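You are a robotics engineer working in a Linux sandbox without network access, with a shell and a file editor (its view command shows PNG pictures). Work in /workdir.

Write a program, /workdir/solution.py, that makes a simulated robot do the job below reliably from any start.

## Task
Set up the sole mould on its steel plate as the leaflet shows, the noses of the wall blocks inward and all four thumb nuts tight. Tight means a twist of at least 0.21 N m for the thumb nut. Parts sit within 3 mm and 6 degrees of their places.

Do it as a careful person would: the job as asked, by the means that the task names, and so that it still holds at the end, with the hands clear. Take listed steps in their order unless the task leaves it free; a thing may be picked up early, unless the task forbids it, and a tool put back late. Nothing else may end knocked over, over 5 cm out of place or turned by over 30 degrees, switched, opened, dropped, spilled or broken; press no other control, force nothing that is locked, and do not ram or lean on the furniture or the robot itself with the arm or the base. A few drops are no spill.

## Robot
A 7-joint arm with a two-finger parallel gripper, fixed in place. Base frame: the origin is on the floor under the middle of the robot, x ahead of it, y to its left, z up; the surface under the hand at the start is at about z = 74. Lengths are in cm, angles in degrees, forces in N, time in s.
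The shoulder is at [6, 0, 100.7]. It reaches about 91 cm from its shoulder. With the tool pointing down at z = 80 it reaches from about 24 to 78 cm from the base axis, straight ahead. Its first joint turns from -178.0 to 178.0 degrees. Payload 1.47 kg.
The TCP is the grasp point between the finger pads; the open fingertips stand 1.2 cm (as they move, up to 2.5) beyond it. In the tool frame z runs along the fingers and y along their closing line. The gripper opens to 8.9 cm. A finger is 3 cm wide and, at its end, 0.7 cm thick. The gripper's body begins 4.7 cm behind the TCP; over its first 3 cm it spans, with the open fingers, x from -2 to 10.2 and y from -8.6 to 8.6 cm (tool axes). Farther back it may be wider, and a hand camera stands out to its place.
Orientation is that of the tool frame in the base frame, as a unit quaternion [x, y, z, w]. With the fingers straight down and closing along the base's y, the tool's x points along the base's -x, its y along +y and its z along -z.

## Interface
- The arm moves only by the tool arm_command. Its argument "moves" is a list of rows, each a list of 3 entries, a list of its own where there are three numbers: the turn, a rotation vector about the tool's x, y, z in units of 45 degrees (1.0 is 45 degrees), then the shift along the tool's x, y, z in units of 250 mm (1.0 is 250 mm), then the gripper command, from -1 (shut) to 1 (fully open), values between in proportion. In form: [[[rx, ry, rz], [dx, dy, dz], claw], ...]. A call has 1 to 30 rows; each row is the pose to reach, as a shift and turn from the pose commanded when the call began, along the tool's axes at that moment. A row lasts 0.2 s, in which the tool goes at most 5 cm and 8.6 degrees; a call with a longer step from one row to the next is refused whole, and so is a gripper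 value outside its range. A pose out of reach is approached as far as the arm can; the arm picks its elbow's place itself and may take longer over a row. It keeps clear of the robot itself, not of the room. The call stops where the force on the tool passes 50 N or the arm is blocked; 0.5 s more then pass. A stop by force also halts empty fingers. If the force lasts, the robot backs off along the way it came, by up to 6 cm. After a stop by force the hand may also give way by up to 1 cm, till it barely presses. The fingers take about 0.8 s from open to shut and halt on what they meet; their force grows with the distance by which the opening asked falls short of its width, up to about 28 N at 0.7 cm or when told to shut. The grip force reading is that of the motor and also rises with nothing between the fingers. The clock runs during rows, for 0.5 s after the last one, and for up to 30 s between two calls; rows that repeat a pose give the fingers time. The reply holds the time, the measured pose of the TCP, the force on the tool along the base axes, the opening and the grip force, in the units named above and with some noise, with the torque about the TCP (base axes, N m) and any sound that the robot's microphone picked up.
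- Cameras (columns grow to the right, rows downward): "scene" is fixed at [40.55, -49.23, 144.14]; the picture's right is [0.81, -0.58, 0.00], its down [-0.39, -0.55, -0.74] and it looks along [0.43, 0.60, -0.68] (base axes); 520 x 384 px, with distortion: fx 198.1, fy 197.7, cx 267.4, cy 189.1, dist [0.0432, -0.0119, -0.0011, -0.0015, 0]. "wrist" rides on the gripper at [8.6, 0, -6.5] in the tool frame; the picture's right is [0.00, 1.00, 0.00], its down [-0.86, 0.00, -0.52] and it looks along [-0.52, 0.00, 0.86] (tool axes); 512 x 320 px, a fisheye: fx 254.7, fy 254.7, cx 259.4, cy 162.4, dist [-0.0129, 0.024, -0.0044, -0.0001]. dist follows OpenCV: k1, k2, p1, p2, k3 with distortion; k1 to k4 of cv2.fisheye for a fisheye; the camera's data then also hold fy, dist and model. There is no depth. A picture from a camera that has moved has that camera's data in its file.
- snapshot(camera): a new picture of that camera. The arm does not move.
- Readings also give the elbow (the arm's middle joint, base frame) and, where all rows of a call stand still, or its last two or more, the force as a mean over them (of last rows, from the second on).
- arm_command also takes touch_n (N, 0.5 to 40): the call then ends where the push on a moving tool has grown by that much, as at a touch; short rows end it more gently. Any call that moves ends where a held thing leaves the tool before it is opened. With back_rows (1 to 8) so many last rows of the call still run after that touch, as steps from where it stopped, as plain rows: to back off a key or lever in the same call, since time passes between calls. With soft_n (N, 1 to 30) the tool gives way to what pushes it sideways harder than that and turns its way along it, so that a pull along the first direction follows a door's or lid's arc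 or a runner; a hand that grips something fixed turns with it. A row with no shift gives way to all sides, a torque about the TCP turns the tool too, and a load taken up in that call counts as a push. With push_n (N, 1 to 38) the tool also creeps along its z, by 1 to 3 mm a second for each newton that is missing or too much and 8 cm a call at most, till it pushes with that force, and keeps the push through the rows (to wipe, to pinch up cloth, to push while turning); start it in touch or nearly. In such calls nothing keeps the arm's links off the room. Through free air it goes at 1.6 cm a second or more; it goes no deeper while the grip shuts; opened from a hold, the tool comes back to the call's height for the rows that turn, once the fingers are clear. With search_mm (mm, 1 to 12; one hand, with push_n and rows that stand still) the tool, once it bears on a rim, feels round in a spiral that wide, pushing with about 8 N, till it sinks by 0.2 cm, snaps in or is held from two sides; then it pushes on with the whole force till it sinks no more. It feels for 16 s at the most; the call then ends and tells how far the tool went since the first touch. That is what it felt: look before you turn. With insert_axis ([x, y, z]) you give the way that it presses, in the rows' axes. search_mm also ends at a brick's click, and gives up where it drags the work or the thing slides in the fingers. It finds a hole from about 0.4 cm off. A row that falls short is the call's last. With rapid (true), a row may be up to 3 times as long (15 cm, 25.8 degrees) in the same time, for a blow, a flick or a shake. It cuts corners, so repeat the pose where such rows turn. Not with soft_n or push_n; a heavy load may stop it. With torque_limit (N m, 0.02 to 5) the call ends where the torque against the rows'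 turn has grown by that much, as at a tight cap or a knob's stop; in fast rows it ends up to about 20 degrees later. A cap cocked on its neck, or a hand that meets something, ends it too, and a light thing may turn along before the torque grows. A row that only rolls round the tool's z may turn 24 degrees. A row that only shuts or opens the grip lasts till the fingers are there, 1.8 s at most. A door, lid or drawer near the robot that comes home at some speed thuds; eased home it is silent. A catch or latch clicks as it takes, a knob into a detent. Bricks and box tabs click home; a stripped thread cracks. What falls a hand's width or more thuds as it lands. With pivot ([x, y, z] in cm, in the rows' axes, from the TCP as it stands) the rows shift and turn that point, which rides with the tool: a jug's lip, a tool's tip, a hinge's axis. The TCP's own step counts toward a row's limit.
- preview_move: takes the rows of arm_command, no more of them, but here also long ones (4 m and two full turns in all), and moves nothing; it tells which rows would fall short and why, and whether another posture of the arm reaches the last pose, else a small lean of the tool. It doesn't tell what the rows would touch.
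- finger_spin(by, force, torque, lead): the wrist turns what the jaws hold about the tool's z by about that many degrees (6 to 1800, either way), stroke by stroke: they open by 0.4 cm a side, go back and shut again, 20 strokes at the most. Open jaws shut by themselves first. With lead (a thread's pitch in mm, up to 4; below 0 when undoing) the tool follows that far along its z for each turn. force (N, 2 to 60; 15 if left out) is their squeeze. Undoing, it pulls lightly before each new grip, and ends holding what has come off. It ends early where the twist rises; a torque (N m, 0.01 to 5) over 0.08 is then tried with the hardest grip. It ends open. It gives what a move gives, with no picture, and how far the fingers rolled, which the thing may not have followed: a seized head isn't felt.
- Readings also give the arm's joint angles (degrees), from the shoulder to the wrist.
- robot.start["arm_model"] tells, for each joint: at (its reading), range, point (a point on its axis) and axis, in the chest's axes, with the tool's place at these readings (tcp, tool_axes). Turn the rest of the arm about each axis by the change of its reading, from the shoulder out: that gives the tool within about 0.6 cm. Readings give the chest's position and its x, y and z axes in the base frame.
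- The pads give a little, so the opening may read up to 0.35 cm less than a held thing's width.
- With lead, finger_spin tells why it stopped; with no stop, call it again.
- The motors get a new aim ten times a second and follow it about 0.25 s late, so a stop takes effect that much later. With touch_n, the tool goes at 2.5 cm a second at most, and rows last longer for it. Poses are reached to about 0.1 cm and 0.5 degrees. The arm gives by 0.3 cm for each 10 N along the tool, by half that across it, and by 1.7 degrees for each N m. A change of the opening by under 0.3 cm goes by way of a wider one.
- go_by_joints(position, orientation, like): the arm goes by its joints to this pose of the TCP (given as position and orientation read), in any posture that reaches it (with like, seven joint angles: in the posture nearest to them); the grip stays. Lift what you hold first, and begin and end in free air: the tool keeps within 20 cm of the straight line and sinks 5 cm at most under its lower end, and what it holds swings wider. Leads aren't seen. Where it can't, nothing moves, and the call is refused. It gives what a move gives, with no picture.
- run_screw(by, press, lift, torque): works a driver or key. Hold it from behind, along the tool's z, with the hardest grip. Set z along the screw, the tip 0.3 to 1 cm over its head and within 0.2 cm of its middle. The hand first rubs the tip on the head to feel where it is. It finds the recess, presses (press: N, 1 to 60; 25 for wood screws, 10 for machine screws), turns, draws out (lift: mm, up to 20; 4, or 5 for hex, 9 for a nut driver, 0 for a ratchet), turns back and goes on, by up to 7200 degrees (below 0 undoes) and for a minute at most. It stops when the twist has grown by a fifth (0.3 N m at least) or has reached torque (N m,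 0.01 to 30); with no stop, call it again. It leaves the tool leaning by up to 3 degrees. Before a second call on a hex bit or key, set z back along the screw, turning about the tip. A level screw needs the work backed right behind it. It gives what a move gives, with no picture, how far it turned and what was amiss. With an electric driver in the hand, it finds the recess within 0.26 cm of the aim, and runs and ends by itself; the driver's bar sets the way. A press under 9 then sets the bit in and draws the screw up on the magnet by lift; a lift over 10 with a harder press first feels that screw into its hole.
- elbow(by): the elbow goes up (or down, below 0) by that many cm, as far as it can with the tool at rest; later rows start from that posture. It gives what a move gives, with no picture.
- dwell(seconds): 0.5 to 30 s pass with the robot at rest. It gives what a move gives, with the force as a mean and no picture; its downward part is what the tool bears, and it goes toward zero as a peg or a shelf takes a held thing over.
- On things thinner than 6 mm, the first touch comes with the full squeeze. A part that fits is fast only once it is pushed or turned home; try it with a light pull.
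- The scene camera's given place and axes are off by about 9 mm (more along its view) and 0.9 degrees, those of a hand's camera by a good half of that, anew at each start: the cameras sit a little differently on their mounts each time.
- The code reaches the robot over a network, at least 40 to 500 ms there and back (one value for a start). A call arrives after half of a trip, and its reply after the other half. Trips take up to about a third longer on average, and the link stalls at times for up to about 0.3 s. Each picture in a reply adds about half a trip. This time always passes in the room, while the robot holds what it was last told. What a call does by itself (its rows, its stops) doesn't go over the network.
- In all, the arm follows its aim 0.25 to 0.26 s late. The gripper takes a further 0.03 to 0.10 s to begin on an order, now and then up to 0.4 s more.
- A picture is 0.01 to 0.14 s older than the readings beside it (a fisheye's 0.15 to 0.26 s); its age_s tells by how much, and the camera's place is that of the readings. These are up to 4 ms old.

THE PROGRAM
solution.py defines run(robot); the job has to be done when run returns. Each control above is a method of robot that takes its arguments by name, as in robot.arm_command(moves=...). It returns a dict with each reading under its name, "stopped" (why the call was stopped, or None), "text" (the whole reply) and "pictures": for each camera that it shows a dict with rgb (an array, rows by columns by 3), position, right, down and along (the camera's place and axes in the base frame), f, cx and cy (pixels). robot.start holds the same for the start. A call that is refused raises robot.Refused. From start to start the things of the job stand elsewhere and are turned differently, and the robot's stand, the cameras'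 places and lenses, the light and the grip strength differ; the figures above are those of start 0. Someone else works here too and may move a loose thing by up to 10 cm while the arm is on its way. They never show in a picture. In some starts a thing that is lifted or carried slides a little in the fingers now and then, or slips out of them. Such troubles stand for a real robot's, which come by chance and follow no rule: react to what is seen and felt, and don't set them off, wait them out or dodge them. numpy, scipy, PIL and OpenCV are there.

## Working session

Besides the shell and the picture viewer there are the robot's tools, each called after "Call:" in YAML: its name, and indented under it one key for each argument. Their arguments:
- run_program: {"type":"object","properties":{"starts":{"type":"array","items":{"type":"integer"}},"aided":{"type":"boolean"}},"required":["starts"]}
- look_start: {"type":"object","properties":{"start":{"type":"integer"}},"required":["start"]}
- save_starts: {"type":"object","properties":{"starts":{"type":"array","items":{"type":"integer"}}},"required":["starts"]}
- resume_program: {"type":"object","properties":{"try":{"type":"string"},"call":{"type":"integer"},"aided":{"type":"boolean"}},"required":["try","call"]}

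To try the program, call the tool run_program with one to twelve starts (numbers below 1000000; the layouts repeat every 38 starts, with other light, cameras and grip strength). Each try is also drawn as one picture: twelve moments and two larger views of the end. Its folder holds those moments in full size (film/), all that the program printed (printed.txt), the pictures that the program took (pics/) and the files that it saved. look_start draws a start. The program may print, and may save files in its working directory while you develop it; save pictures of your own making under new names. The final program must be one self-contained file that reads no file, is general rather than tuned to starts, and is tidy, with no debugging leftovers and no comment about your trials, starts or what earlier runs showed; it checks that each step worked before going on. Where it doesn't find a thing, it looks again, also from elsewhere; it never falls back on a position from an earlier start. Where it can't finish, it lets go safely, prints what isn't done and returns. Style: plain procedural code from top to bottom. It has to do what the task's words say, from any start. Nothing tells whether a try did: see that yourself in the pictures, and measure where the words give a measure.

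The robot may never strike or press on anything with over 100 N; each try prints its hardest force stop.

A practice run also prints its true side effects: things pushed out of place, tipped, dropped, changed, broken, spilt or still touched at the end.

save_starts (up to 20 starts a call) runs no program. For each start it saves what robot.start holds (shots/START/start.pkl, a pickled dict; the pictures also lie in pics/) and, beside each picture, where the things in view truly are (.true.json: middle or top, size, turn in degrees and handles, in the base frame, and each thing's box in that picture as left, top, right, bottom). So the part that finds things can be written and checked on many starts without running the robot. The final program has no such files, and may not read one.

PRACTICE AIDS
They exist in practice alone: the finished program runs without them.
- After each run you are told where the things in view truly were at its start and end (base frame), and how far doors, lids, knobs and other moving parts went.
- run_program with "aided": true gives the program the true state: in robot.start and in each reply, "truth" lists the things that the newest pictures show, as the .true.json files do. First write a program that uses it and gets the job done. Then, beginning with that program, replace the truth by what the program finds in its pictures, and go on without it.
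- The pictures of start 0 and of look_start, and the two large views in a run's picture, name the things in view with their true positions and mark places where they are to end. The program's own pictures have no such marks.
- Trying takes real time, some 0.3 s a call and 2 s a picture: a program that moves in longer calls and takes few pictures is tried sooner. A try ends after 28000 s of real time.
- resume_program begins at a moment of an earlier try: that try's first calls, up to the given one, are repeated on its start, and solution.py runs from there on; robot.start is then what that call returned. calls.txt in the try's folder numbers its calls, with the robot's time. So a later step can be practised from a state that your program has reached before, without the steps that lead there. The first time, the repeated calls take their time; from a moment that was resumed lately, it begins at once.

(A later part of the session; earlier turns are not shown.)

```bash
cd /workdir && sed -n 275,325p src/3_*.py; cat src/5_*.py
```

```text
def match_poses(views, layers, shape, poses):
    """For many poses at once, how well the shape's edges and colour agree with the views."""
    chosen = np.arange(0, len(shape['points']), len(shape['points']) // 90 | 1)
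    inside = np.pad(shape['face'][::len(shape['face']) // 20], ((0, 0), (0, 1)), constant_values=0.6 * shape['height'])
    turns, shifts = poses[:, :3, :3].transpose(0, 2, 1), poses[:, None, :3, 3]
    points, along = shape['points'][chosen] @ turns + shifts, shape['along'][chosen] @ turns
    edges, edge_count, colour, colour_count = np.zeros((4, len(poses)))
    for view, layer in zip(views, layers):
        pixels = project(view, points)
        tangent = (project(view, points + 0.02 * along) - pixels) @ [1, 1j]
        tangent = (tangent / (np.abs(tangent) + 1e-9)) ** 2
        found = sample(layer, pixels[..., 0], pixels[..., 1])
        shows = found[..., 3] * facing_edges(shape, ((view['camera'][:3, 3] - shifts) @ poses[:, :3, :3])[:, 0], chosen)
        edges -= (shows * (found[..., 0] * tangent.real + found[..., 1] * tangent.imag)).sum(1)
        edge_count += shows.sum(1)
        found = sample(layer, *np.moveaxis(project(view, inside @ turns + shifts), -1, 0))
        colour += (found[..., 2] * found[..., 3]).sum(1)
        colour_count += found[..., 3].sum(1)
    return (0.15 + edges / (edge_count + 15)) * colour / (colour_count + 5)


def jittered(poses, middle, shift, angle, random):
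    """The poses, each turned about this point of its own and shifted at random."""
    changes = np.tile(np.eye(4), (len(poses), 1, 1))
    changes[:, :3, :3] = Rotation.from_rotvec(random.normal(0, angle, (len(poses), 3)), degrees=True).as_matrix()
    changes[:, :3, 3] = middle - changes[:, :3, :3] @ middle + random.normal(0, shift, (len(poses), 3))
    return poses @ changes


def outside_of(parts, points):
    """Which of these points lie in none of the parts."""
    outside = np.ones(len(points), bool)
    for part in parts:
        shape, local = KINDS[part['name']]['shape'], apply(inv(part['pose']), points)
        top = sample(shape['relief'], *((local[:, :2] + shape['extent']) / RELIEF_CELL).T)
        outside &= (top == 0) | (local[:, 2] < -0.3) | (local[:, 2] > top + 0.3)
    return outside


def evidence(view, kind, others, blur):
    """A view as layers: edge directions, likeness to a kind (halved on known parts of that colour), and what is clear."""
    like = likeness(view['image'], kind, 0.11)
    for other in others:
        shape, covered = KINDS[other['name']]['shape'], np.zeros_like(like)
        for z in np.linspace(0, shape['height'], 6):
            outline = apply(other['pose'], np.pad(shape['outline'], ((0, 0), (0, 1)), constant_values=z))
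            cv2.fillPoly(covered, [np.int32(project(view, outline))], 1)
        if (like * covered).sum() > 0.3 * covered.sum():
            like *= 1 - covered / 2
    return np.dstack([*edge_directions(view['image'], view['clear'], blur), cv2.GaussianBlur(like, (0, 0), blur), view['clear']])
# ---------------------------------------------------------------- finding the plate and the parts

def bench_frame(job):
    """A frame on the bench under the plate's middle, with x along the plate and y away from the robot."""
    plate = job['plate']
    flip = 0 if plate[:2, 1] @ (plate[:3, 3] - SHOULDER)[:2] > 0 else 180
    return plate @ pose(z=-PLATE_THICKNESS, yaw=flip)


def beside_plate(job, points):
    """How far these points are from the plate, seen from above."""
    return norm(np.maximum(np.abs(apply(inv(job['plate']), points)[..., :2]) - PLATE_HALF, 0), axis=-1)


def distance_to(part, point):
    """How far a point lies outside the part's outline, seen from above (below 0 inside)."""
    outline = np.float32(apply(part['pose'], np.pad(KINDS[part['name']]['shape']['outline'], ((0, 0), (0, 1))))[:, :2])
    return -cv2.pointPolygonTest(outline, point[:2].tolist(), True)


def look_at(job, target, distance, roll=0, lean=31):
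    job['opening'] = FULL_GAP
    go(job, view_pose(job, target, distance, roll, lean))
    return look(job)


def survey(job, shift=0):
    """Pictures of the whole bench; with a shift, from other places."""
    frame = bench_frame(job)
    return [look_at(job, apply(frame, [x + shift, y, 0]), 35, 4 * shift) for x, y in SURVEY_SPOTS]


def locate_plate(job):
    """Find the plate, calibrate the camera's mount on all that is seen, and measure the plate; gives views and features."""
    for bearing in (12, 40, -20, 70, -50):
        views = [look_at(job, apply(pose(*SHOULDER[:2], 0, bearing), [52, 0, BENCH_Z]), 42)]
        job['plate'], score = find_plate(views[0], np.arange(0, 360, 4))
        print('PLATE', untwist(job['plate']).round(1), score)  #D
        if score < 0.3:
            continue
        close = [look_at(job, job['plate'][:3, 3], distance, roll, lean) for roll, lean, distance in
                 [(0, 31, 26), (-60, 0, 28), (-130, 0, 26), (-90, 25, 30), (0, 0, 24), (90, 25, 30), (130, 0, 26), (60, 0, 28)]]
        job['plate'], score = find_plate(close[0], yaw_of(job['plate']) + np.arange(-8, 8.1))
        if score < 0.4:
            continue
        views += close + survey(job)
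        pairs = match_features(views)
        job['mount'] = calibrate_mount(pairs)
        for view in views:
            view['camera'] = view['given'] @ job['mount']
        rough, _ = find_plate(close[0], yaw_of(job['plate']) + np.arange(-4, 4.1, 0.5))
        fits = [fit(close, PLATE, rough @ pose(yaw=yaw), [1, 1, 0.5, 0, 0, 3], reaches=(4, 3, 2, 1.5, 1.5))
                for yaw in (0, 180)]
        job['plate'], support = max(fits, key=lambda result: result[1])
        print('PLATE', untwist(job['plate']).round(2), score, [round(f[1], 2) for f in fits], untwist(job['mount']).round(2))  #D
        if support > 0.55:
            return views, triangulate(pairs, job['mount'])
    raise GiveUp('the mould plate was not found')


def merit_of(part):
    return part['score'] * part['support']


def find_on_bench(job, views, name, frame, half, count):
    """Well-fitting parts of this name that stand upright beside the plate."""
    found = [part for z in KINDS[name].get('lies_at', [0])
             for part in find_upright(views, name, frame @ pose(z=z), half, count)]
    if len(views) < 5: print('   FIND', name, [(f['pose'][:3, 3].round(1).tolist(), round(float(f['score']), 2), round(float(f['support']), 2)) for f in found])  #D
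    return [part for part in found if part['score'] > 0.38 and part['support'] > 0.55
            and radius_of(part['pose'][:3, 3]) < 95 and beside_plate(job, part['pose'][:3, 3]) > 0.5]


def list_loose_parts(job, views):
    """List what still lies on the bench: the best matches that do not overlap."""
    wanted = {name: sum(step[0] == name for step in job['to do']) for name in KINDS}
    found = [part for name, count in wanted.items() if count
             for part in find_on_bench(job, views, name, bench_frame(job), (64, 40), count + 3)]
    job['loose'] = []
    for part in sorted(found, key=merit_of, reverse=True):
        if wanted[part['name']] and all(distance_to(other, part['pose'][:3, 3]) > 1 for other in job['loose']):
            job['loose'].append(part)
            wanted[part['name']] -= 1
    print('LOOSE', [(p['name'][:5], round(float(p['score']), 2), round(float(p['support']), 2)) for p in job['loose']], 'MISSING', {k: v for k, v in wanted.items() if v})  #D


def body_points(part):
    shape = KINDS[part['name']]['shape']
    top = np.pad(shape['face'][::11], ((0, 0), (0, 1)), constant_values=shape['height'])
    return apply(part['pose'], np.vstack([shape['points'], top]))


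def known_things(job):
    """The loose and the fitted parts, and the wooden rests on which the covers lay."""
    return job['loose'] + job['placed'] + job['rests']


def map_bench(job):
    """Find the plate and the parts, the tall things to keep clear of, and the ground on which parts may be set down."""
    views, features = locate_plate(job)
    list_loose_parts(job, views)
    frame = bench_frame(job)
    corners = apply(frame, corners_of([*-PLATE_HALF, 0], [*PLATE_HALF, 0]))
    bodies = np.vstack([corners] + [body_points(part) for part in job['loose']])
    tall = np.vstack([leaflet_points(features, frame), bin_points(views, frame)])
    job['tall'] = tall[KDTree(bodies[:, :2]).query(tall[:, :2])[0] > 2.5]
    job['rests'] = [dict(part, pose=pose(z=frame[2, 3] - part['pose'][2, 3]) @ part['pose'])
                    for part in job['loose'] if part['name'] == 'slotted cover']
    job['ground'] = cv2.convexHull(np.float32(bodies[:, :2]))
    job['inner'] = radius_of(frame[:3, 3]) + 9


def find_again(job, part):
    """Look for a part round the place where it was; one that is not there is struck from the list."""
    job['loose'] = [other for other in job['loose'] if other is not part]
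    spot, views = np.r_[part['pose'][:2, 3], bench_frame(job)[2, 3]], []
    for distance, roll, lean in [(28, 0, 31), (28, 70, 10), (28, -70, 10)]:
        views.append(look_at(job, spot, distance, roll, lean))
        found = [new for new in find_on_bench(job, views, part['name'], pose(*spot), (16, 16), 4)
                 if all(distance_to(other, new['pose'][:3, 3]) > 0.5 for other in job['loose'])]
        if any(new['support'] > 0.75 for new in found):
            break
    else:
        tumbled = find_anyhow(views, part['name'], spot, (16, 16), known_things(job))
        if tumbled and all(new['support'] + 0.15 < tumbled[0]['support'] for new in found):
            found = tumbled
    if found:
        best = max(found, key=merit_of)
        job['loose'].append(dict(best, failed=part['failed'] if norm((best['pose'] - part['pose'])[:3, 3]) < 1 else []))


def is_missing(job, name):
    return sum(part['name'] == name for part in job['loose']) < sum(step[0] == name for step in job['to do'])


def search_bench(job, name, shift):
    """Survey the whole bench anew for a missing part, however it lies."""
    views = survey(job, shift)
    list_loose_parts(job, views)
    if is_missing(job, name):
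        found = []
        for x, y in [(0, 0), *SURVEY_SPOTS]:
            spot = apply(bench_frame(job), [x, y, 0])
            nearest = sorted(views, key=lambda view: norm(apply(view['camera'], [0, 0, 35]) - spot))[:3]
            found += find_anyhow(nearest, name, spot, (18, 18), known_things(job))
        if found:
            find_again(job, max(found, key=merit_of))
```

```bash
cd /workdir && cat src/6_*.py src/7_*.py
```

```text
# ---------------------------------------------------------------- choosing a grasp

MOST_LEAN = 42
MOST_LEAN_TO_CAMERA = 34
# Holds for a nut that stands on its rim or lies on its head: x and z between the fingertips, lean and cost.
TURNING_HOLDS = [(-0.3, 1.1, 60, 4), (-0.5, 1.0, 78, 7), (-0.94, 0.2, 138, 4), (0, 1.05, 174, 9)]
ARM_GIVE = 0.03


def obstacles(job, without=None):
    """Points on the plate and on all known things but one."""
    top = np.mgrid[-17:17.1:0.5, -10:10.1:0.5, 0:1].reshape(3, -1).T
    return np.vstack([apply(job['plate'], np.vstack([top, PLATE['points']]))]
                     + [body_points(part) for part in known_things(job) if part is not without])


def stays_above(tool, gap, z):
    """Whether the fingertips stay just above this height, and the rest of the hand well above it."""
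    lowest = [apply(tool, corners_of(low * [1, 0, 1] - high * [0, 1, 0], high))[:, 2].min() for low, high in hand_boxes(gap)]
    return lowest[0] > z + 0.1 and min(lowest[2:]) > z + 1.5


def between_tips(shape, x, y, yaw, lean, tips, short):
    """For a grip that leans about its closing line and falls short: the frame between the fingertips, the width
    gripped, and the angle at which the fingers meet the part's sides."""
    sine = np.sin(np.radians(lean))
    frame = pose(x, y, 0, yaw) @ twist([short * np.sign(lean) - 1.4 * sine, 0, tips + 1.5 * abs(sine), 0, lean, 0])
    local = apply(inv(frame), shape['points'])
    within = (np.abs(local[:, 0]) < 1.5) & (np.abs(local[:, 1]) < 3.9) & (local[:, 2] > 0)
    if not within.any():
        return frame, 0, 90
    across, facing = local[within, 1], shape['outward'][within] @ frame[:2, 1]
    square = min(facing[across > across.max() - 0.1].max(), -facing[across < across.min() + 0.1].min())
    return frame @ pose(y=(across.min() + across.max()) / 2) @ DOWN, np.ptp(across), np.degrees(np.arccos(min(square, 1)))


@cache
def holds_of(name):
    """The ways to hold a part. With a direct one it can be put in its place; a skew one turns it as the fingers shut."""
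    kind, holds = KINDS[name], []
    for key in product(kind['grips'], (0, 180), range(-90, 91, 6), (0, 1.2), (0, 18, -18)):
        grip, flip, lean, short, skew = key
        if (short or skew) and not (kind['period'] and 24 <= abs(lean) <= MOST_LEAN) or abs(lean) > MOST_LEAN and not kind['period']:
            continue
        direct = abs(lean) <= 12 and grip == kind['grips'][0] if kind['period'] else lean == 0
        tips = kind['tips'] if direct else min(kind['tips'], 0.4)
        (shut, width, wedge), (coming, wide, _), (leaving, _, _) = (
            between_tips(kind['shape'], *grip[:2], grip[2] + flip + turn, angle, tips, short)
            for turn, angle in [(0, lean), (skew, lean), (0, np.clip(lean, -MOST_LEAN, MOST_LEAN))])
        tcp = pose(z=-tip_length(width))
        if 1 < width and wide < 7.6 and (direct or wedge < 52) and stays_above(leaving @ tcp, width, 0):
            cost = abs(lean) / 4 if direct else abs(lean) / 15 + max(0, abs(lean) - MOST_LEAN) / 5 + wedge / 15
            holds.append(dict(key=key, hold=coming @ tcp, shut=shut @ tcp, width=width, wide=wide, direct=direct,
                              cost=cost + 1.5 * short + abs(skew) / 4))
    for yaw, flip, (x, z, lean, cost) in product(range(0, 360, 15), (0, 180), [] if kind['period'] else TURNING_HOLDS):
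        width = 2 * kind['shape']['radius']
        hold = pose(yaw=yaw) @ twist([x, 0, z, 0, lean, 0]) @ DOWN @ pose(z=-tip_length(width), yaw=flip)
        holds.append(dict(key=((0, 0, yaw), flip, lean), hold=hold, shut=hold, width=width, wide=width, direct=False, cost=cost))
    return holds


def strain(job, tool, limit):
    """A cost for the arm's posture at this tool pose and for its nearness to tall things; infinite out of reach."""
    if tool[2, 2] > -np.cos(np.radians(MOST_LEAN + 3)) or not LEAST_SPAN < span(tool) < limit + 0.001:
        return np.inf
    roll = abs(to_polar(tool)[3])
    if roll > 166 - 0.6 * tilt_of(tool) or wrist_bend(tool) < 13 + 0.25 * tilt_of(tool):
        return np.inf
    return (roll / 150) ** 4 + 0.3 * max(0, span(tool) - EASY_SPAN) + 3 * max(0, 3 - clearance(tool, 6, job['tall']))


def same_places(kind, place):
    """All poses that are this place for a part of this kind."""
    return [place @ pose(yaw=yaw) for yaw in range(0, 360, kind['period'] or 45)]


def plan_grasps(job, part, place):
    """Ways to grip a part, each with a cost. Those with a target take it to its place, the others only set it aside."""
    around = obstacles(job, part)
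    around = around[norm(around[:, :2] - part['pose'][:2, 3], axis=1) < 20]
    upright, bench = part['pose'][2, 2] > 0.9999, bench_frame(job)[2, 3]
    plans = []
    for way, back in product(holds_of(part['name']), [0] if upright else [0, 0.4, 0.8, 1.2]):
        hold, wide = way['hold'] @ pose(z=-back), way['wide']
        tool = part['pose'] @ hold
        cost = way['cost'] + strain(job, tool, FULL_SPAN - 0.1) + 4 * back + 10 * abs(tool[2, 1])
        if cost == np.inf or way['key'] in part['failed'] or not stays_above(tool, way['width'], bench):
            continue
        room, spare = max((min(0.5, clearance(tool, wide + spare, around)), spare) for spare in (1.8, 1.4, 1.0))
        cost += 30 * (0.5 - room) + 2 * (1.8 - spare)
        plan = dict(way, part=part, hold=hold, shut=way['shut'] @ pose(z=-back), opening=min(FULL_GAP, wide + spare),
                    target=None, cost=cost + 12 + 0.5 * norm(way['key'][0][:2]))
        for target in same_places(KINDS[part['name']], place) if upright and way['direct'] else []:
            tool = leaned_into_reach(target @ hold, target[:3, 3], FULL_SPAN)
            total = cost + strain(job, tool, FULL_SPAN) + 2 * norm(untwist(inv(tool) @ target @ hold)[3:])
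            total -= 2 * min(6, max(0, radius_of(target[:3, 3]) - 70.5) * 2.2)
            if total < plan['cost']:
                plan.update(target=target, cost=total)
        plans.append(plan)
    return plans


def free_spot(job, part, hold, place):
    """A pose on the bench, in easy reach, to which this hold can bring a part and from which it can be fitted."""
    kind, frame = KINDS[part['name']], bench_frame(job)
    around = KDTree(np.vstack([obstacles(job, part), job['tall']])[:, :2])
    fitting = [way['hold'] for way in holds_of(part['name']) if way['direct'] and way['key'][2] == 0][:2]
    fitting = [other for other in fitting
               if any(abs(to_polar(target @ other)[3]) < 160 for target in same_places(kind, place))]
    rim = kind['shape']['points'][::7]
    spots = [frame @ pose(x, y) for x in np.arange(-50, 50.1, 2.5) for y in np.arange(-30, 15.1, 2.5)]
    spots = [spot for spot in spots if 42 < radius_of(spot[:3, 3]) < 67
             and cv2.pointPolygonTest(job['ground'], spot[:2, 3].tolist(), True) > 2]
    room = min(kind['shape']['radius'], 6) + 4
    spots.sort(key=lambda spot: 8 * max(0, room - around.query(spot[:2, 3])[0]) + norm((spot - part['pose'])[:2, 3]))
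    poses = [spot @ pose(yaw=yaw) for spot in spots[:40] for yaw in range(0, 360, 15)]
    return min(poses, key=lambda spot: strain(job, spot @ hold, EASY_SPAN)
               + min(strain(job, spot @ other, EASY_SPAN) for other in fitting)
               + abs(to_polar(spot @ hold)[4]) / 15 + 3 * max(0, 3.5 - around.query(apply(spot, rim)[:, :2])[0].min())
               + norm((spot - part['pose'])[:2, 3]) / 15)


# ---------------------------------------------------------------- picking up and setting down

def measure(job, part, slack):
    """Fit a lying part anew in a fresh picture, or seek it if it is gone; tells whether it lies as was thought."""
    kind, view, starts = KINDS[part['name']], look(job), [part['pose']]
    if part['name'] == 'thumb nut':
        stays = 0.75 if tilt_of(part['pose']) < 0.01 else 0.975
        starts.append(part['pose'] @ turned_about([0, 0, stays], [180, 0, 0]))
    fits = [fit([view], kind['shape'], start, [slack, slack, 0, 0, 0, 8 * slack * bool(kind['period'])],
                pose(*start[:3, 3]), (6, 4, 3, 2, 1.5)) for start in starts]
    placed, support = max(fits, key=lambda result: result[1])
    print('   measure', untwist(inv(part['pose']) @ placed)[[0, 1, 5]].round(2), [round(float(f[1]), 2) for f in fits], DEV['n'], true_offset(part['name'], placed))  #D
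    if support < 0.45:
        find_again(job, part)
        return False
    part['pose'] = placed
    return placed is fits[0][0]


def backed_off(tool, distance):
    """The tool pose moved as nearly upward as the way between its fingers allows."""
    way = np.array([0, 0, 1]) - tool[2, 1] * tool[:3, 1]
    return raised(pose(*distance * way / norm(way)) @ tool, 0)


def pick_up(job, plan):
    """Grip a part as planned; tells whether it is held."""
    part = plan['part']
    kind = KINDS[part['name']]
    job['opening'] = plan['opening']
    go(job, backed_off(part['pose'] @ plan['hold'], 10))
    if not measure(job, part, 0.6):
        return False
    above = np.ptp(body_points(part)[:, 2]) + 1.0
    straight(job, backed_off(part['pose'] @ plan['hold'], above), step=2.5)
    if not measure(job, part, 0.3):
        return False
    goal = part['pose'] @ plan['hold']
    settle(job, backed_off(goal, above), 0.12)
    straight(job, goal, step=0.5, touch_n=5)
    print('   at grasp', untwist(inv(goal) @ job['tool']).round(2), job['reading']['stopped'])  #D
    there = job['tool'][2, 3] < goal[2, 3] + 0.3 if job['reading']['stopped'] else settle(job, goal, 0.1)
    if not there or not max(1, plan['width'] - (0.7 if plan['direct'] else 1.3)) < set_opening(job, 0)['finger_gap'] < plan['wide'] + 0.6:
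        print('   NO GRIP', there, job['reading']['finger_gap'], round(plan['width'], 2))  #D
        part['failed'].append(plan['key'])
        set_opening(job, plan['opening'])
        straight(job, backed_off(job['tool'], above))
        find_again(job, part)
        return False
    held = inv(job['tool']) @ goal @ inv(plan['shut'])
    held[1, 3] = inv(plan['shut'])[1, 3]
    view = look(job)
    seen, support = fit([view], kind['shape'], view['tool'] @ held, [0.2, 0.2, 0, 0, 0, 3 * bool(kind['period'])])
    job['held'] = inv(view['tool']) @ seen
    print('   held', untwist(job['held'] @ plan['shut']).round(2), round(support, 2), DEV['n'], job['reading']['finger_gap'], round(plan['width'], 2), true_offset(part['name'], seen, view['tool']))  #D
    return True


def measure_held(job, part):
    """See whether the held part has slid or swung in the fingers; tells whether it can still be put in its place."""
    shape, view = KINDS[part['name']]['shape'], look(job)
    _, support = fit([view], shape, view['tool'] @ job['held'], [0.02, 0, 0, 0, 0, 0], view['tool'], (1.5,))
    fits = [fit([view], shape, view['tool'] @ twist([0, 0, z, 0, pitch, 0]) @ job['held'], [0.02, 0.02, 0.3, 0.3, 3, 0.5],
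                view['tool'], (6, 4, 3, 2, 1.5))
            for z, pitch in [(0, 0), (0.4, 0), (0.8, 0), (0, 10), (0, -10)]]
    slid, better = max(fits, key=lambda result: result[1])
    change = untwist(inv(view['tool']) @ slid @ inv(job['held']))
    print('   hold', round(support, 2), change[[2, 4]].round(2), round(better, 2), DEV['n'], job['reading']['finger_gap'], true_offset(part['name'], view['tool'] @ job['held'], view['tool']))  #D
    if better > support + 0.2 and (abs(change[2]) > 0.17 or abs(change[4]) > 4):
        job['held'] = inv(view['tool']) @ slid
        return better > 0.55 and abs(change[4]) < 6
    return support > 0.3 or better > 0.4


def tool_for(job, target):
    """The tool pose that puts the held part at the target."""
    return leaned_into_reach(target @ inv(job['held']), target[:3, 3], FULL_SPAN + 0.2)


def height_over(job, target):
    return (job['tool'] @ job['held'])[2, 3] - target[2, 3]


def carry(job, part, target):
    """Bring the held part to a pose in free air: just over the parts on the bench, and over the studs near the plate."""
    def lift(tool):
        points = apply(tool @ job['held'], KINDS[part['name']]['shape']['points'][::9])
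        return max(0, job['plate'][2, 3] + np.interp(beside_plate(job, points).min(), (4, 10), (6.2, 3)) - points[:, 2].min())

    go(job, tool_for(job, target), lift)


def let_go(job, width):
    job['held'] = None
    set_opening(job, min(FULL_GAP, width + 1.0))
    straight(job, raised(job['tool'], 7), step=2.5)


def set_aside(job, part, place):
    """Set the held part down in easy reach, as nearly upright as this hold lets it lie."""
    fingers = job['held'][2, :3]
    axis = np.cross(fingers, [0, 0, -1])
    axis /= norm(axis) + 1e-9
    lean = MOST_LEAN if job['held'][0, 2] > 0 else MOST_LEAN_TO_CAMERA
    tip = max(0, np.degrees(np.arccos(-fingers[2].clip(-1, 1))) - lean)

    def tipped(angle):
        turned = twist([0, 0, 0, *axis * angle])
        return pose(z=-body_points(dict(part, pose=turned))[:, 2].min()) @ turned

    let_go_at, comes_to = (tip, 0) if tip < 70 else (tip, 90) if tip < 115 else (180, 180)
    spot = free_spot(job, part, tipped(let_go_at) @ inv(job['held']), place)
    resting = spot @ tipped(let_go_at)
    carry(job, part, pose(z=3.5) @ resting)
    measure_held(job, part)
    settle(job, tool_for(job, pose(z=3) @ resting), 0.15)
    straight(job, tool_for(job, pose(z=-0.6) @ resting), step=0.4, touch_n=4)
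    print('   set down', untwist(inv(resting) @ job['tool'] @ job['held']).round(2), round(let_go_at), to_polar(job['tool']).round(), DEV['n'])  #D
    part.update(pose=spot @ tipped(comes_to), failed=[])
    let_go(job, job['reading']['finger_gap'] + 0.4)


def lower_into(job, part, target):
    """Lower the held part onto its pins or stud, feeling for them if need be; tells whether it is down."""
    kind = KINDS[part['name']]
    entry, rest = kind['entry'], kind.get('rests_at', 0)
    carry(job, part, pose(z=entry + 1.2) @ target)
    for _ in range(3):
        if not measure_held(job, part):
            return False
        settle(job, tool_for(job, pose(z=entry + 0.2) @ target))
        print('   hover', untwist(inv(target) @ job['tool'] @ job['held']).round(2))  #D
        straight(job, tool_for(job, pose(z=rest - 0.3) @ target), step=0.2, soft_n=1.5, touch_n=5 if rest else 12)
        print('   down', untwist(inv(target) @ job['tool'] @ job['held']).round(2), job['reading']['wrist_force'], DEV['n'])  #D
        if height_over(job, target) > rest + 0.25:
            push = command(job, [job['tool']] * 3, push_n=8 if rest else 12, search_mm=4)['wrist_force'][2]
            print('   search', untwist(inv(target) @ job['tool'] @ job['held']).round(2), job['reading']['wrist_force'], DEV['n'], (job['reading']['stopped'] or '')[:120])  #D
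            if push > 3:
                straight(job, pose(z=ARM_GIVE * (push - 2)) @ job['tool'])
        if height_over(job, target) < rest + 0.25:
            return True
        straight(job, raised(job['tool'], entry + 1.2 - height_over(job, target)), step=0.5)
    return False


# ---------------------------------------------------------------- the job

NUT_TORQUE = 0.30
PITCH = 0.125


def spin(job, by, **options):
    """Turn the nut between the fingers along its thread; gives how far that takes it down, and whether it is tight."""
    reply = note(job, job['robot'].finger_spin(by=by, lead=10 * PITCH * float(np.sign(by)), **options))
    job['opening'] = reply['finger_gap']
    print('   spin', DEV['n'], reply['finger_gap'], extra(reply))  #D
    return PITCH * np.copysign(reply['fingers rolled'], by) / 360, 'twist' in (reply['stopped'] or '')


def tighten(job, target):
    """Spin the held nut down its stud, backing off if it binds early; tells whether it got tight."""
    held, job['held'] = job['held'], None
    height = KINDS['thumb nut']['rests_at']
    for _ in range(6):
        sunk, tight = spin(job, 1800, torque=NUT_TORQUE)
        height -= sunk
        print('   spun', untwist(inv(target) @ job['tool'] @ held).round(2), round(height, 2))  #D
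        if tight and height < 0.45:
            return True
        if tight:
            height -= spin(job, -540)[0]
        straight(job, pose(z=target[2, 3] + max(0, height) - (job['tool'] @ held)[2, 3]) @ job['tool'])
    return False


def is_at(name, seen, place):
    """Whether a part of this name, seen at this pose, sits in this place."""
    turns = [norm(untwist(inv(target) @ seen)[3:]) for target in same_places(KINDS[name], place)]
    shift = seen[:3, 3] - place[:3, 3]
    return norm(shift[:2]) < 0.3 and abs(shift[2]) < 0.3 and (min(turns) if KINDS[name]['period'] else tilt_of(seen)) < 6


def sits_right(job, name, target):
    """Whether a part of this name shows at its place, at the first look or from the sides."""
    kind, views = KINDS[name], []
    for roll in (None, 60, -60):
        views.append(look(job) if roll is None else look_at(job, target[:3, 3], 22, roll, 10))
        seen, support = fit(views, kind['shape'], target, [0.2, 0.2, 0.2, 3, 3, 2 * bool(kind['period'])], top_only=True)
        print('   placed', untwist(inv(target) @ seen).round(2), round(support, 2), DEV['n'], true_offset(name, target))  #D
        if support > 0.55 and is_at(name, seen, target):
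            return True
    return False


def bring(job, plan, place):
    """Pick a part up and put it in its place, or set it aside for a better grip; tells whether it is in its place."""
    part, target = plan['part'], plan['target']
    if not pick_up(job, plan):
        return False
    if target is None or not lower_into(job, part, target):
        set_aside(job, part, place)
        return False
    is_nut = part['name'] == 'thumb nut'
    fast = not is_nut or tighten(job, target)
    part['pose'] = target
    let_go(job, plan['width'])
    if fast and sits_right(job, part['name'], target):
        return True
    find_again(job, part)
    if is_nut and any(norm((other['pose'] - target)[:2, 3]) < 0.7 for other in job['loose']):
        raise GiveUp('a thumb nut is on its stud but does not get tight on the cover')
    return False


def look_for_dropped(job, part):
    """Look for the part that has left the fingers, a little way back along the hand's path."""
    lost = (job['tool'] @ job['held'])[:3, 3]
    print('   SLIPPED', apply(inv(job['plate']), lost).round(1), DEV['n'], job['reading']['stopped'])  #D
    back = part['pose'][:3, 3] - lost
    part['pose'] = pose(*lost + back * 6 / max(6, norm(back)))
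    let_go(job, job['reading']['finger_gap'])
    find_again(job, part)


def fit_part(job, name, place):
    """Get a part of this name into its place, however often that takes; gives the part."""
    shifts = [8, -8]
    for _ in range(14):
        parts = [part for part in job['loose'] if part['name'] == name]
        for part in parts:
            if name != 'thumb nut' and is_at(name, part['pose'], place):
                return part
        in_the_way = [part for part in parts if beside_plate(job, part['pose'][:3, 3]) < 1]
        plans = [plan for part in in_the_way or parts for plan in plan_grasps(job, part, place)]
        if shifts and (is_missing(job, name) or not plans):
            search_bench(job, name, shifts.pop())
            continue
        if not plans:
            raise GiveUp(f'the {name} cannot be gripped where it lies' if parts else f'no {name} was found')
        plan = min(plans, key=lambda plan: plan['cost'] + norm((plan['part']['pose'] - place)[:2, 3]) / 30)
        print(name, plan['part']['pose'][:3, 3].round(1), 'r', radius_of(plan['part']['pose'][:3, 3]).round(1), 'tilt', round(tilt_of(plan['part']['pose'])), plan['key'], round(plan['cost'], 1), 'direct' if plan['target'] is not None else 'fetch', DEV['n'])  #D
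        try:
            if bring(job, plan, place):
                return plan['part']
        except Slipped:
            look_for_dropped(job, plan['part'])
    raise GiveUp(f'the {name} does not go into its place')


def withdraw(job):
    """Put down whatever is still held, and raise the hand clear."""
    if job['held'] is not None:
        job['held'] = None
        straight(job, pose(z=BENCH_Z - job['tool'][2, 3]) @ job['tool'], step=0.5, touch_n=4)
        let_go(job, job['reading']['finger_gap'])
    straight(job, raised(job['tool'], empty_hand_lift(job['tool']) + 5), step=3)


def run(robot):
    job = dict(robot=robot, mount=np.eye(4), opening=FULL_GAP, inner=np.inf, held=None, loose=[], placed=[], rests=[],
               tall=np.zeros((0, 3)))
    job['to do'] = [(name, place) for name, kind in KINDS.items() for place in kind['places']]
    DEV['J'] = job  #D
    note(job, robot.start)
    try:
        map_bench(job)
        while job['to do']:
            name, place = job['to do'][0]
            checkpoint(job)  #D
            part = fit_part(job, name, job['plate'] @ place)
            job['loose'] = [other for other in job['loose'] if other is not part]
            job['placed'].append(part)
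            job['to do'].pop(0)
        print('The mould is set up and its four thumb nuts are tight.')
    except Exception as trouble:
        traceback.print_exc(file=sys.stdout)  #D
        print(f'Stopped: {trouble}. Not fitted: {", ".join(name for name, _ in job["to do"])}.')
    withdraw(job)
```

```bash
cd /workdir; cat tools/dev_tail.py tools/inject.py tools/off.py tools/pics.py tools/log.py tools/exp.sh build.sh
```

```text
import pickle, time, os, sys, traceback
np.set_printoptions(suppress=True, linewidth=200)
DEV = dict(views=[], truth={}, n=0, points={})
class Spy:
    def __init__(s, r): s.r = r; s.start = r.start; s.Refused = r.Refused; s.keep(r.start)
    def keep(s, reply):
        for t in reply.get('truth') or []:
            DEV['truth'][(t['name'], tuple(t['centre']))] = t
        if reply.get('truth'): DEV['last'] = reply['truth']
    def __getattr__(s, name):
        def call(**kw):
            reply = getattr(s.r, name)(**kw); DEV['n'] += 1; s.keep(reply)
            DEV.setdefault('log', []).append((DEV['n'], name, {k: v for k, v in kw.items() if k != 'moves'}, len(kw.get('moves', [])), {k: v for k, v in reply.items() if k not in ('pictures', 'truth')}))
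            if reply.get('stopped') and not ('as much as was asked' in reply['stopped'] or 'search_mm' in kw or name == 'finger_spin'): print('  #%d STOP' % DEV['n'], name, reply['stopped'][:200])
            if 'out of reach' in reply['text']: print('  #%d' % DEV['n'], extra(reply)[:170])
            if 'sound' in reply['text'] or 'heard' in reply['text']: print('  #%d' % DEV['n'], extra(reply)[:170])
            return reply
        return call
def extra(reply): return ' / '.join(l for l in reply['text'].split('\n') if not l.startswith(('t:', 'position', 'orientation', 'wrist_force', 'torque:', 'finger_gap', 'grasp_force', 'joint', 'elbow', 'chest')))
def plain(job): return pickle.loads(pickle.dumps({k: v for k, v in job.items() if k not in ('robot', 'reading')}))
def checkpoint(job): DEV['points'][DEV['n']] = plain(job)
def dump():
    DEV['job'] = plain(DEV.pop('J')); pickle.dump(DEV, open('dev.pkl', 'wb'))
_look = look
def look(job):
    v = _look(job)
    DEV['views'].append(dict(n=DEV['n'], picture=v['lens'], gap=job['reading']['finger_gap'], mount=job['mount'], joints=job['reading']['joint angles'], truth=DEV.get('last'), held=job.get('held')))
    return v
_run = run
def run(robot):
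    t = time.time()
    so = sys.stdout; sys.stdout = open('log.txt', 'w', buffering=1)
    try: _run(Spy(robot))
    except Exception as e:
        traceback.print_exc(file=sys.stdout); print('EXC', repr(e)[:200], file=so)
    finally: sys.stdout = so; dump(); print(open('log.txt').read().strip().split('\n')[-1][:200]); print('real %.0f s, cpu %.0f s, %d calls' % (time.time() - t, time.process_time(), DEV['n']))
def true_offset(name, placed, axes=None):
    c = apply(placed, [0, 0, KINDS[name]['shape']['height'] / 2])
    ts = [t for t in DEV.get('last') or [] if t['name'] == name]
    if not ts: return ''
    t = min(ts, key=lambda t: norm(t['centre'] - c)); d = np.array(t['centre']) - c
    if norm(d) > 12: return ''
    per = KINDS[name]['period'] or 1
    return 'TRUE %s yaw %.0f tilt %s' % ((d @ (placed if axes is None else axes)[:3, :3]).round(1), (t.get('yaw', 0) - yaw_of(placed) + 45) % 90 - 45 if per > 1 else 0, t.get('tilt'))
_checkpoint = checkpoint
def checkpoint(job):
    _checkpoint(job)
    if len(job['to do']) <= DEV.get('leave', 0): raise SystemError('dev stop')

RND = np.random.default_rng(); DEV['t0'] = time.time(); DEV['drops'] = {}
_carry = carry
def carry(job, part, target):
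    step = len(job['to do']); start = job['tool'] @ job['held']
    p = DEV.get('p_nut', 0.75) if part['name'] == 'thumb nut' else DEV.get('p_other', 0.3)
    if time.time() - DEV['t0'] > 3000: raise SystemError('dev time')
    if step in DEV['drops'] or beside_plate(job, target[:3, 3]) > 0: return _carry(job, part, target)
    DEV['drops'][step] = 0
    if RND.random() > p or time.time() - DEV['t0'] > 2500: return _carry(job, part, target)
    way = (target - start)[:3, 3] * [1, 1, 0]
    mid = pose(*way * RND.uniform(0, 0.9)) @ start
    mid = turned_about(mid[:3, 3], job['tool'][:3, 1] * RND.uniform(-30, 30) * min(1, 5 / KINDS[part['name']]['shape']['radius'])) @ mid
    pts = apply(mid, KINDS[part['name']]['shape']['points'])
    ahead = np.vstack([pts, pts + 8 * way / norm(way)])
    mid[2, 3] += job['plate'][2, 3] + np.interp(beside_plate(job, ahead).min(), (4, 10), (6.2, 3)) + RND.uniform(0, 1.5) - pts[:, 2].min()
    _carry(job, part, mid)
    held, job['held'] = job['held'], None
    job['opening'] = min(FULL_GAP, job['reading']['finger_gap'] + 1)
    v = RND.uniform(1, 3.5) * way / norm(way)
    command(job, [raised(pose(*v * k) @ job['tool'], 0) for k in (1, 2, 3, 3)])
    job['held'] = held
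    print('INJECT', part['name'], DEV['n'])
    raise Slipped
import glob,pickle,time,sys
exec(''.join(open(f).read() for f in sorted(glob.glob('/workdir/src/[1-7]*.py'))))
DEV=dict(n=0)
np.set_printoptions(suppress=True,linewidth=200)
def load(run):
    D=pickle.load(open(glob.glob(f'/workdir/runs/{run}')[0]+'/dev.pkl','rb'))
    V=[dict(make_view(v['picture'],v['gap'],D['job']['mount']),n=v['n'],gap=v['gap'],truth=v['truth']) for v in D['views']]
    return D,V
def draw(view,items=(),sc=2,crop=None):
    im=cv2.resize(view['lens']['rgb'][:,:,::-1],None,fx=sc,fy=sc,interpolation=cv2.INTER_CUBIC)
    for shape,P in items:
        ch=visible_edges(shape,apply(inv(P),view['camera'][:3,3])); uv=project(view,apply(P,shape['points'][ch]))
        uv=uv[sample(view['clear'],*uv.T)>.5]
        for q in (uv+.5)*sc-.5: cv2.circle(im,tuple(np.int32(q*16)),10,(255,0,255),-1,cv2.LINE_AA,4)
    if crop: im=im[int(crop[1]*sc):int(crop[3]*sc),int(crop[0]*sc):int(crop[2]*sc)].copy()
    cv2.putText(im,str(view.get('n')),(5,20),0,0.6,(0,255,255),2)
    return im
def sheet(ims,nc=2):
    ims=list(ims)
    while len(ims)%nc: ims.append(ims[0]*0)
    cv2.imwrite('/workdir/tmp/a.png',np.vstack([np.hstack(ims[i:i+nc]) for i in range(0,len(ims),nc)]))
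exec(open('/workdir/tools/off.py').read())
D=pickle.load(open(f'/workdir/runs/{sys.argv[1]}/dev.pkl','rb')); ns=[int(a) for a in sys.argv[3:]]; sc=float(sys.argv[2])
ims=[]
for n in ns:
    v=min(D['views'],key=lambda v:abs(v['n']-n)); ims.append(draw(dict(lens=v['picture'],n=v['n']),sc=sc))
sheet(ims,min(len(ims),int(3/sc) or 1))
import pickle,sys,numpy as np
D=pickle.load(open(f'/workdir/runs/{sys.argv[1]}/dev.pkl','rb')); a,b=int(sys.argv[2]),int(sys.argv[3])
for n,name,kw,rows,r in D['log']:
    if a<=n<=b and name!='snapshot':
        print(n,name[:7],kw or '',rows,'t',r.get('t'),r.get('position'),'F',r.get('wrist_force'),'g',r.get('finger_gap'),'J',np.round(r.get('joint angles',[])).astype(int).tolist(), r['text'] if len(sys.argv)>4 else (r['stopped'] or ''))
#!/bin/bash
# exp.sh RUN CALL file.py : job = last checkpoint at or before CALL
cd /workdir; ./build.sh >/dev/null
cat >> solution.py <<F

def _run(robot):
    old = pickle.load(open('/workdir/runs/$1/dev.pkl', 'rb'))
    job = dict(old['points'][max(n for n in old['points'] if n <= $2)], robot=robot); DEV['J'] = job; DEV['n'] = $2
    last = [v for v in old['views'] if v['n'] <= $2][-1]; job['held'] = last['held']
    if 'orientation' in robot.start: note(job, robot.start)
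    else: note(job, [r for n, _, _, _, r in old['log'] if n <= $2 and 'orientation' in r][-1])
    if job['reading']['grasp_force'] > 10: job['opening'] = 0
$(sed 's/^/    /' $3)
F
#!/bin/bash
# build.sh [final]
cd /workdir
if [ "$1" = final ]; then cat src/[1-8]*.py | grep -v '#D$' > solution.py; else cat src/[1-8]*.py tools/dev_tail.py > solution.py; fi
python3 -c "import ast;ast.parse(open('solution.py').read())" && wc -l solution.py
```

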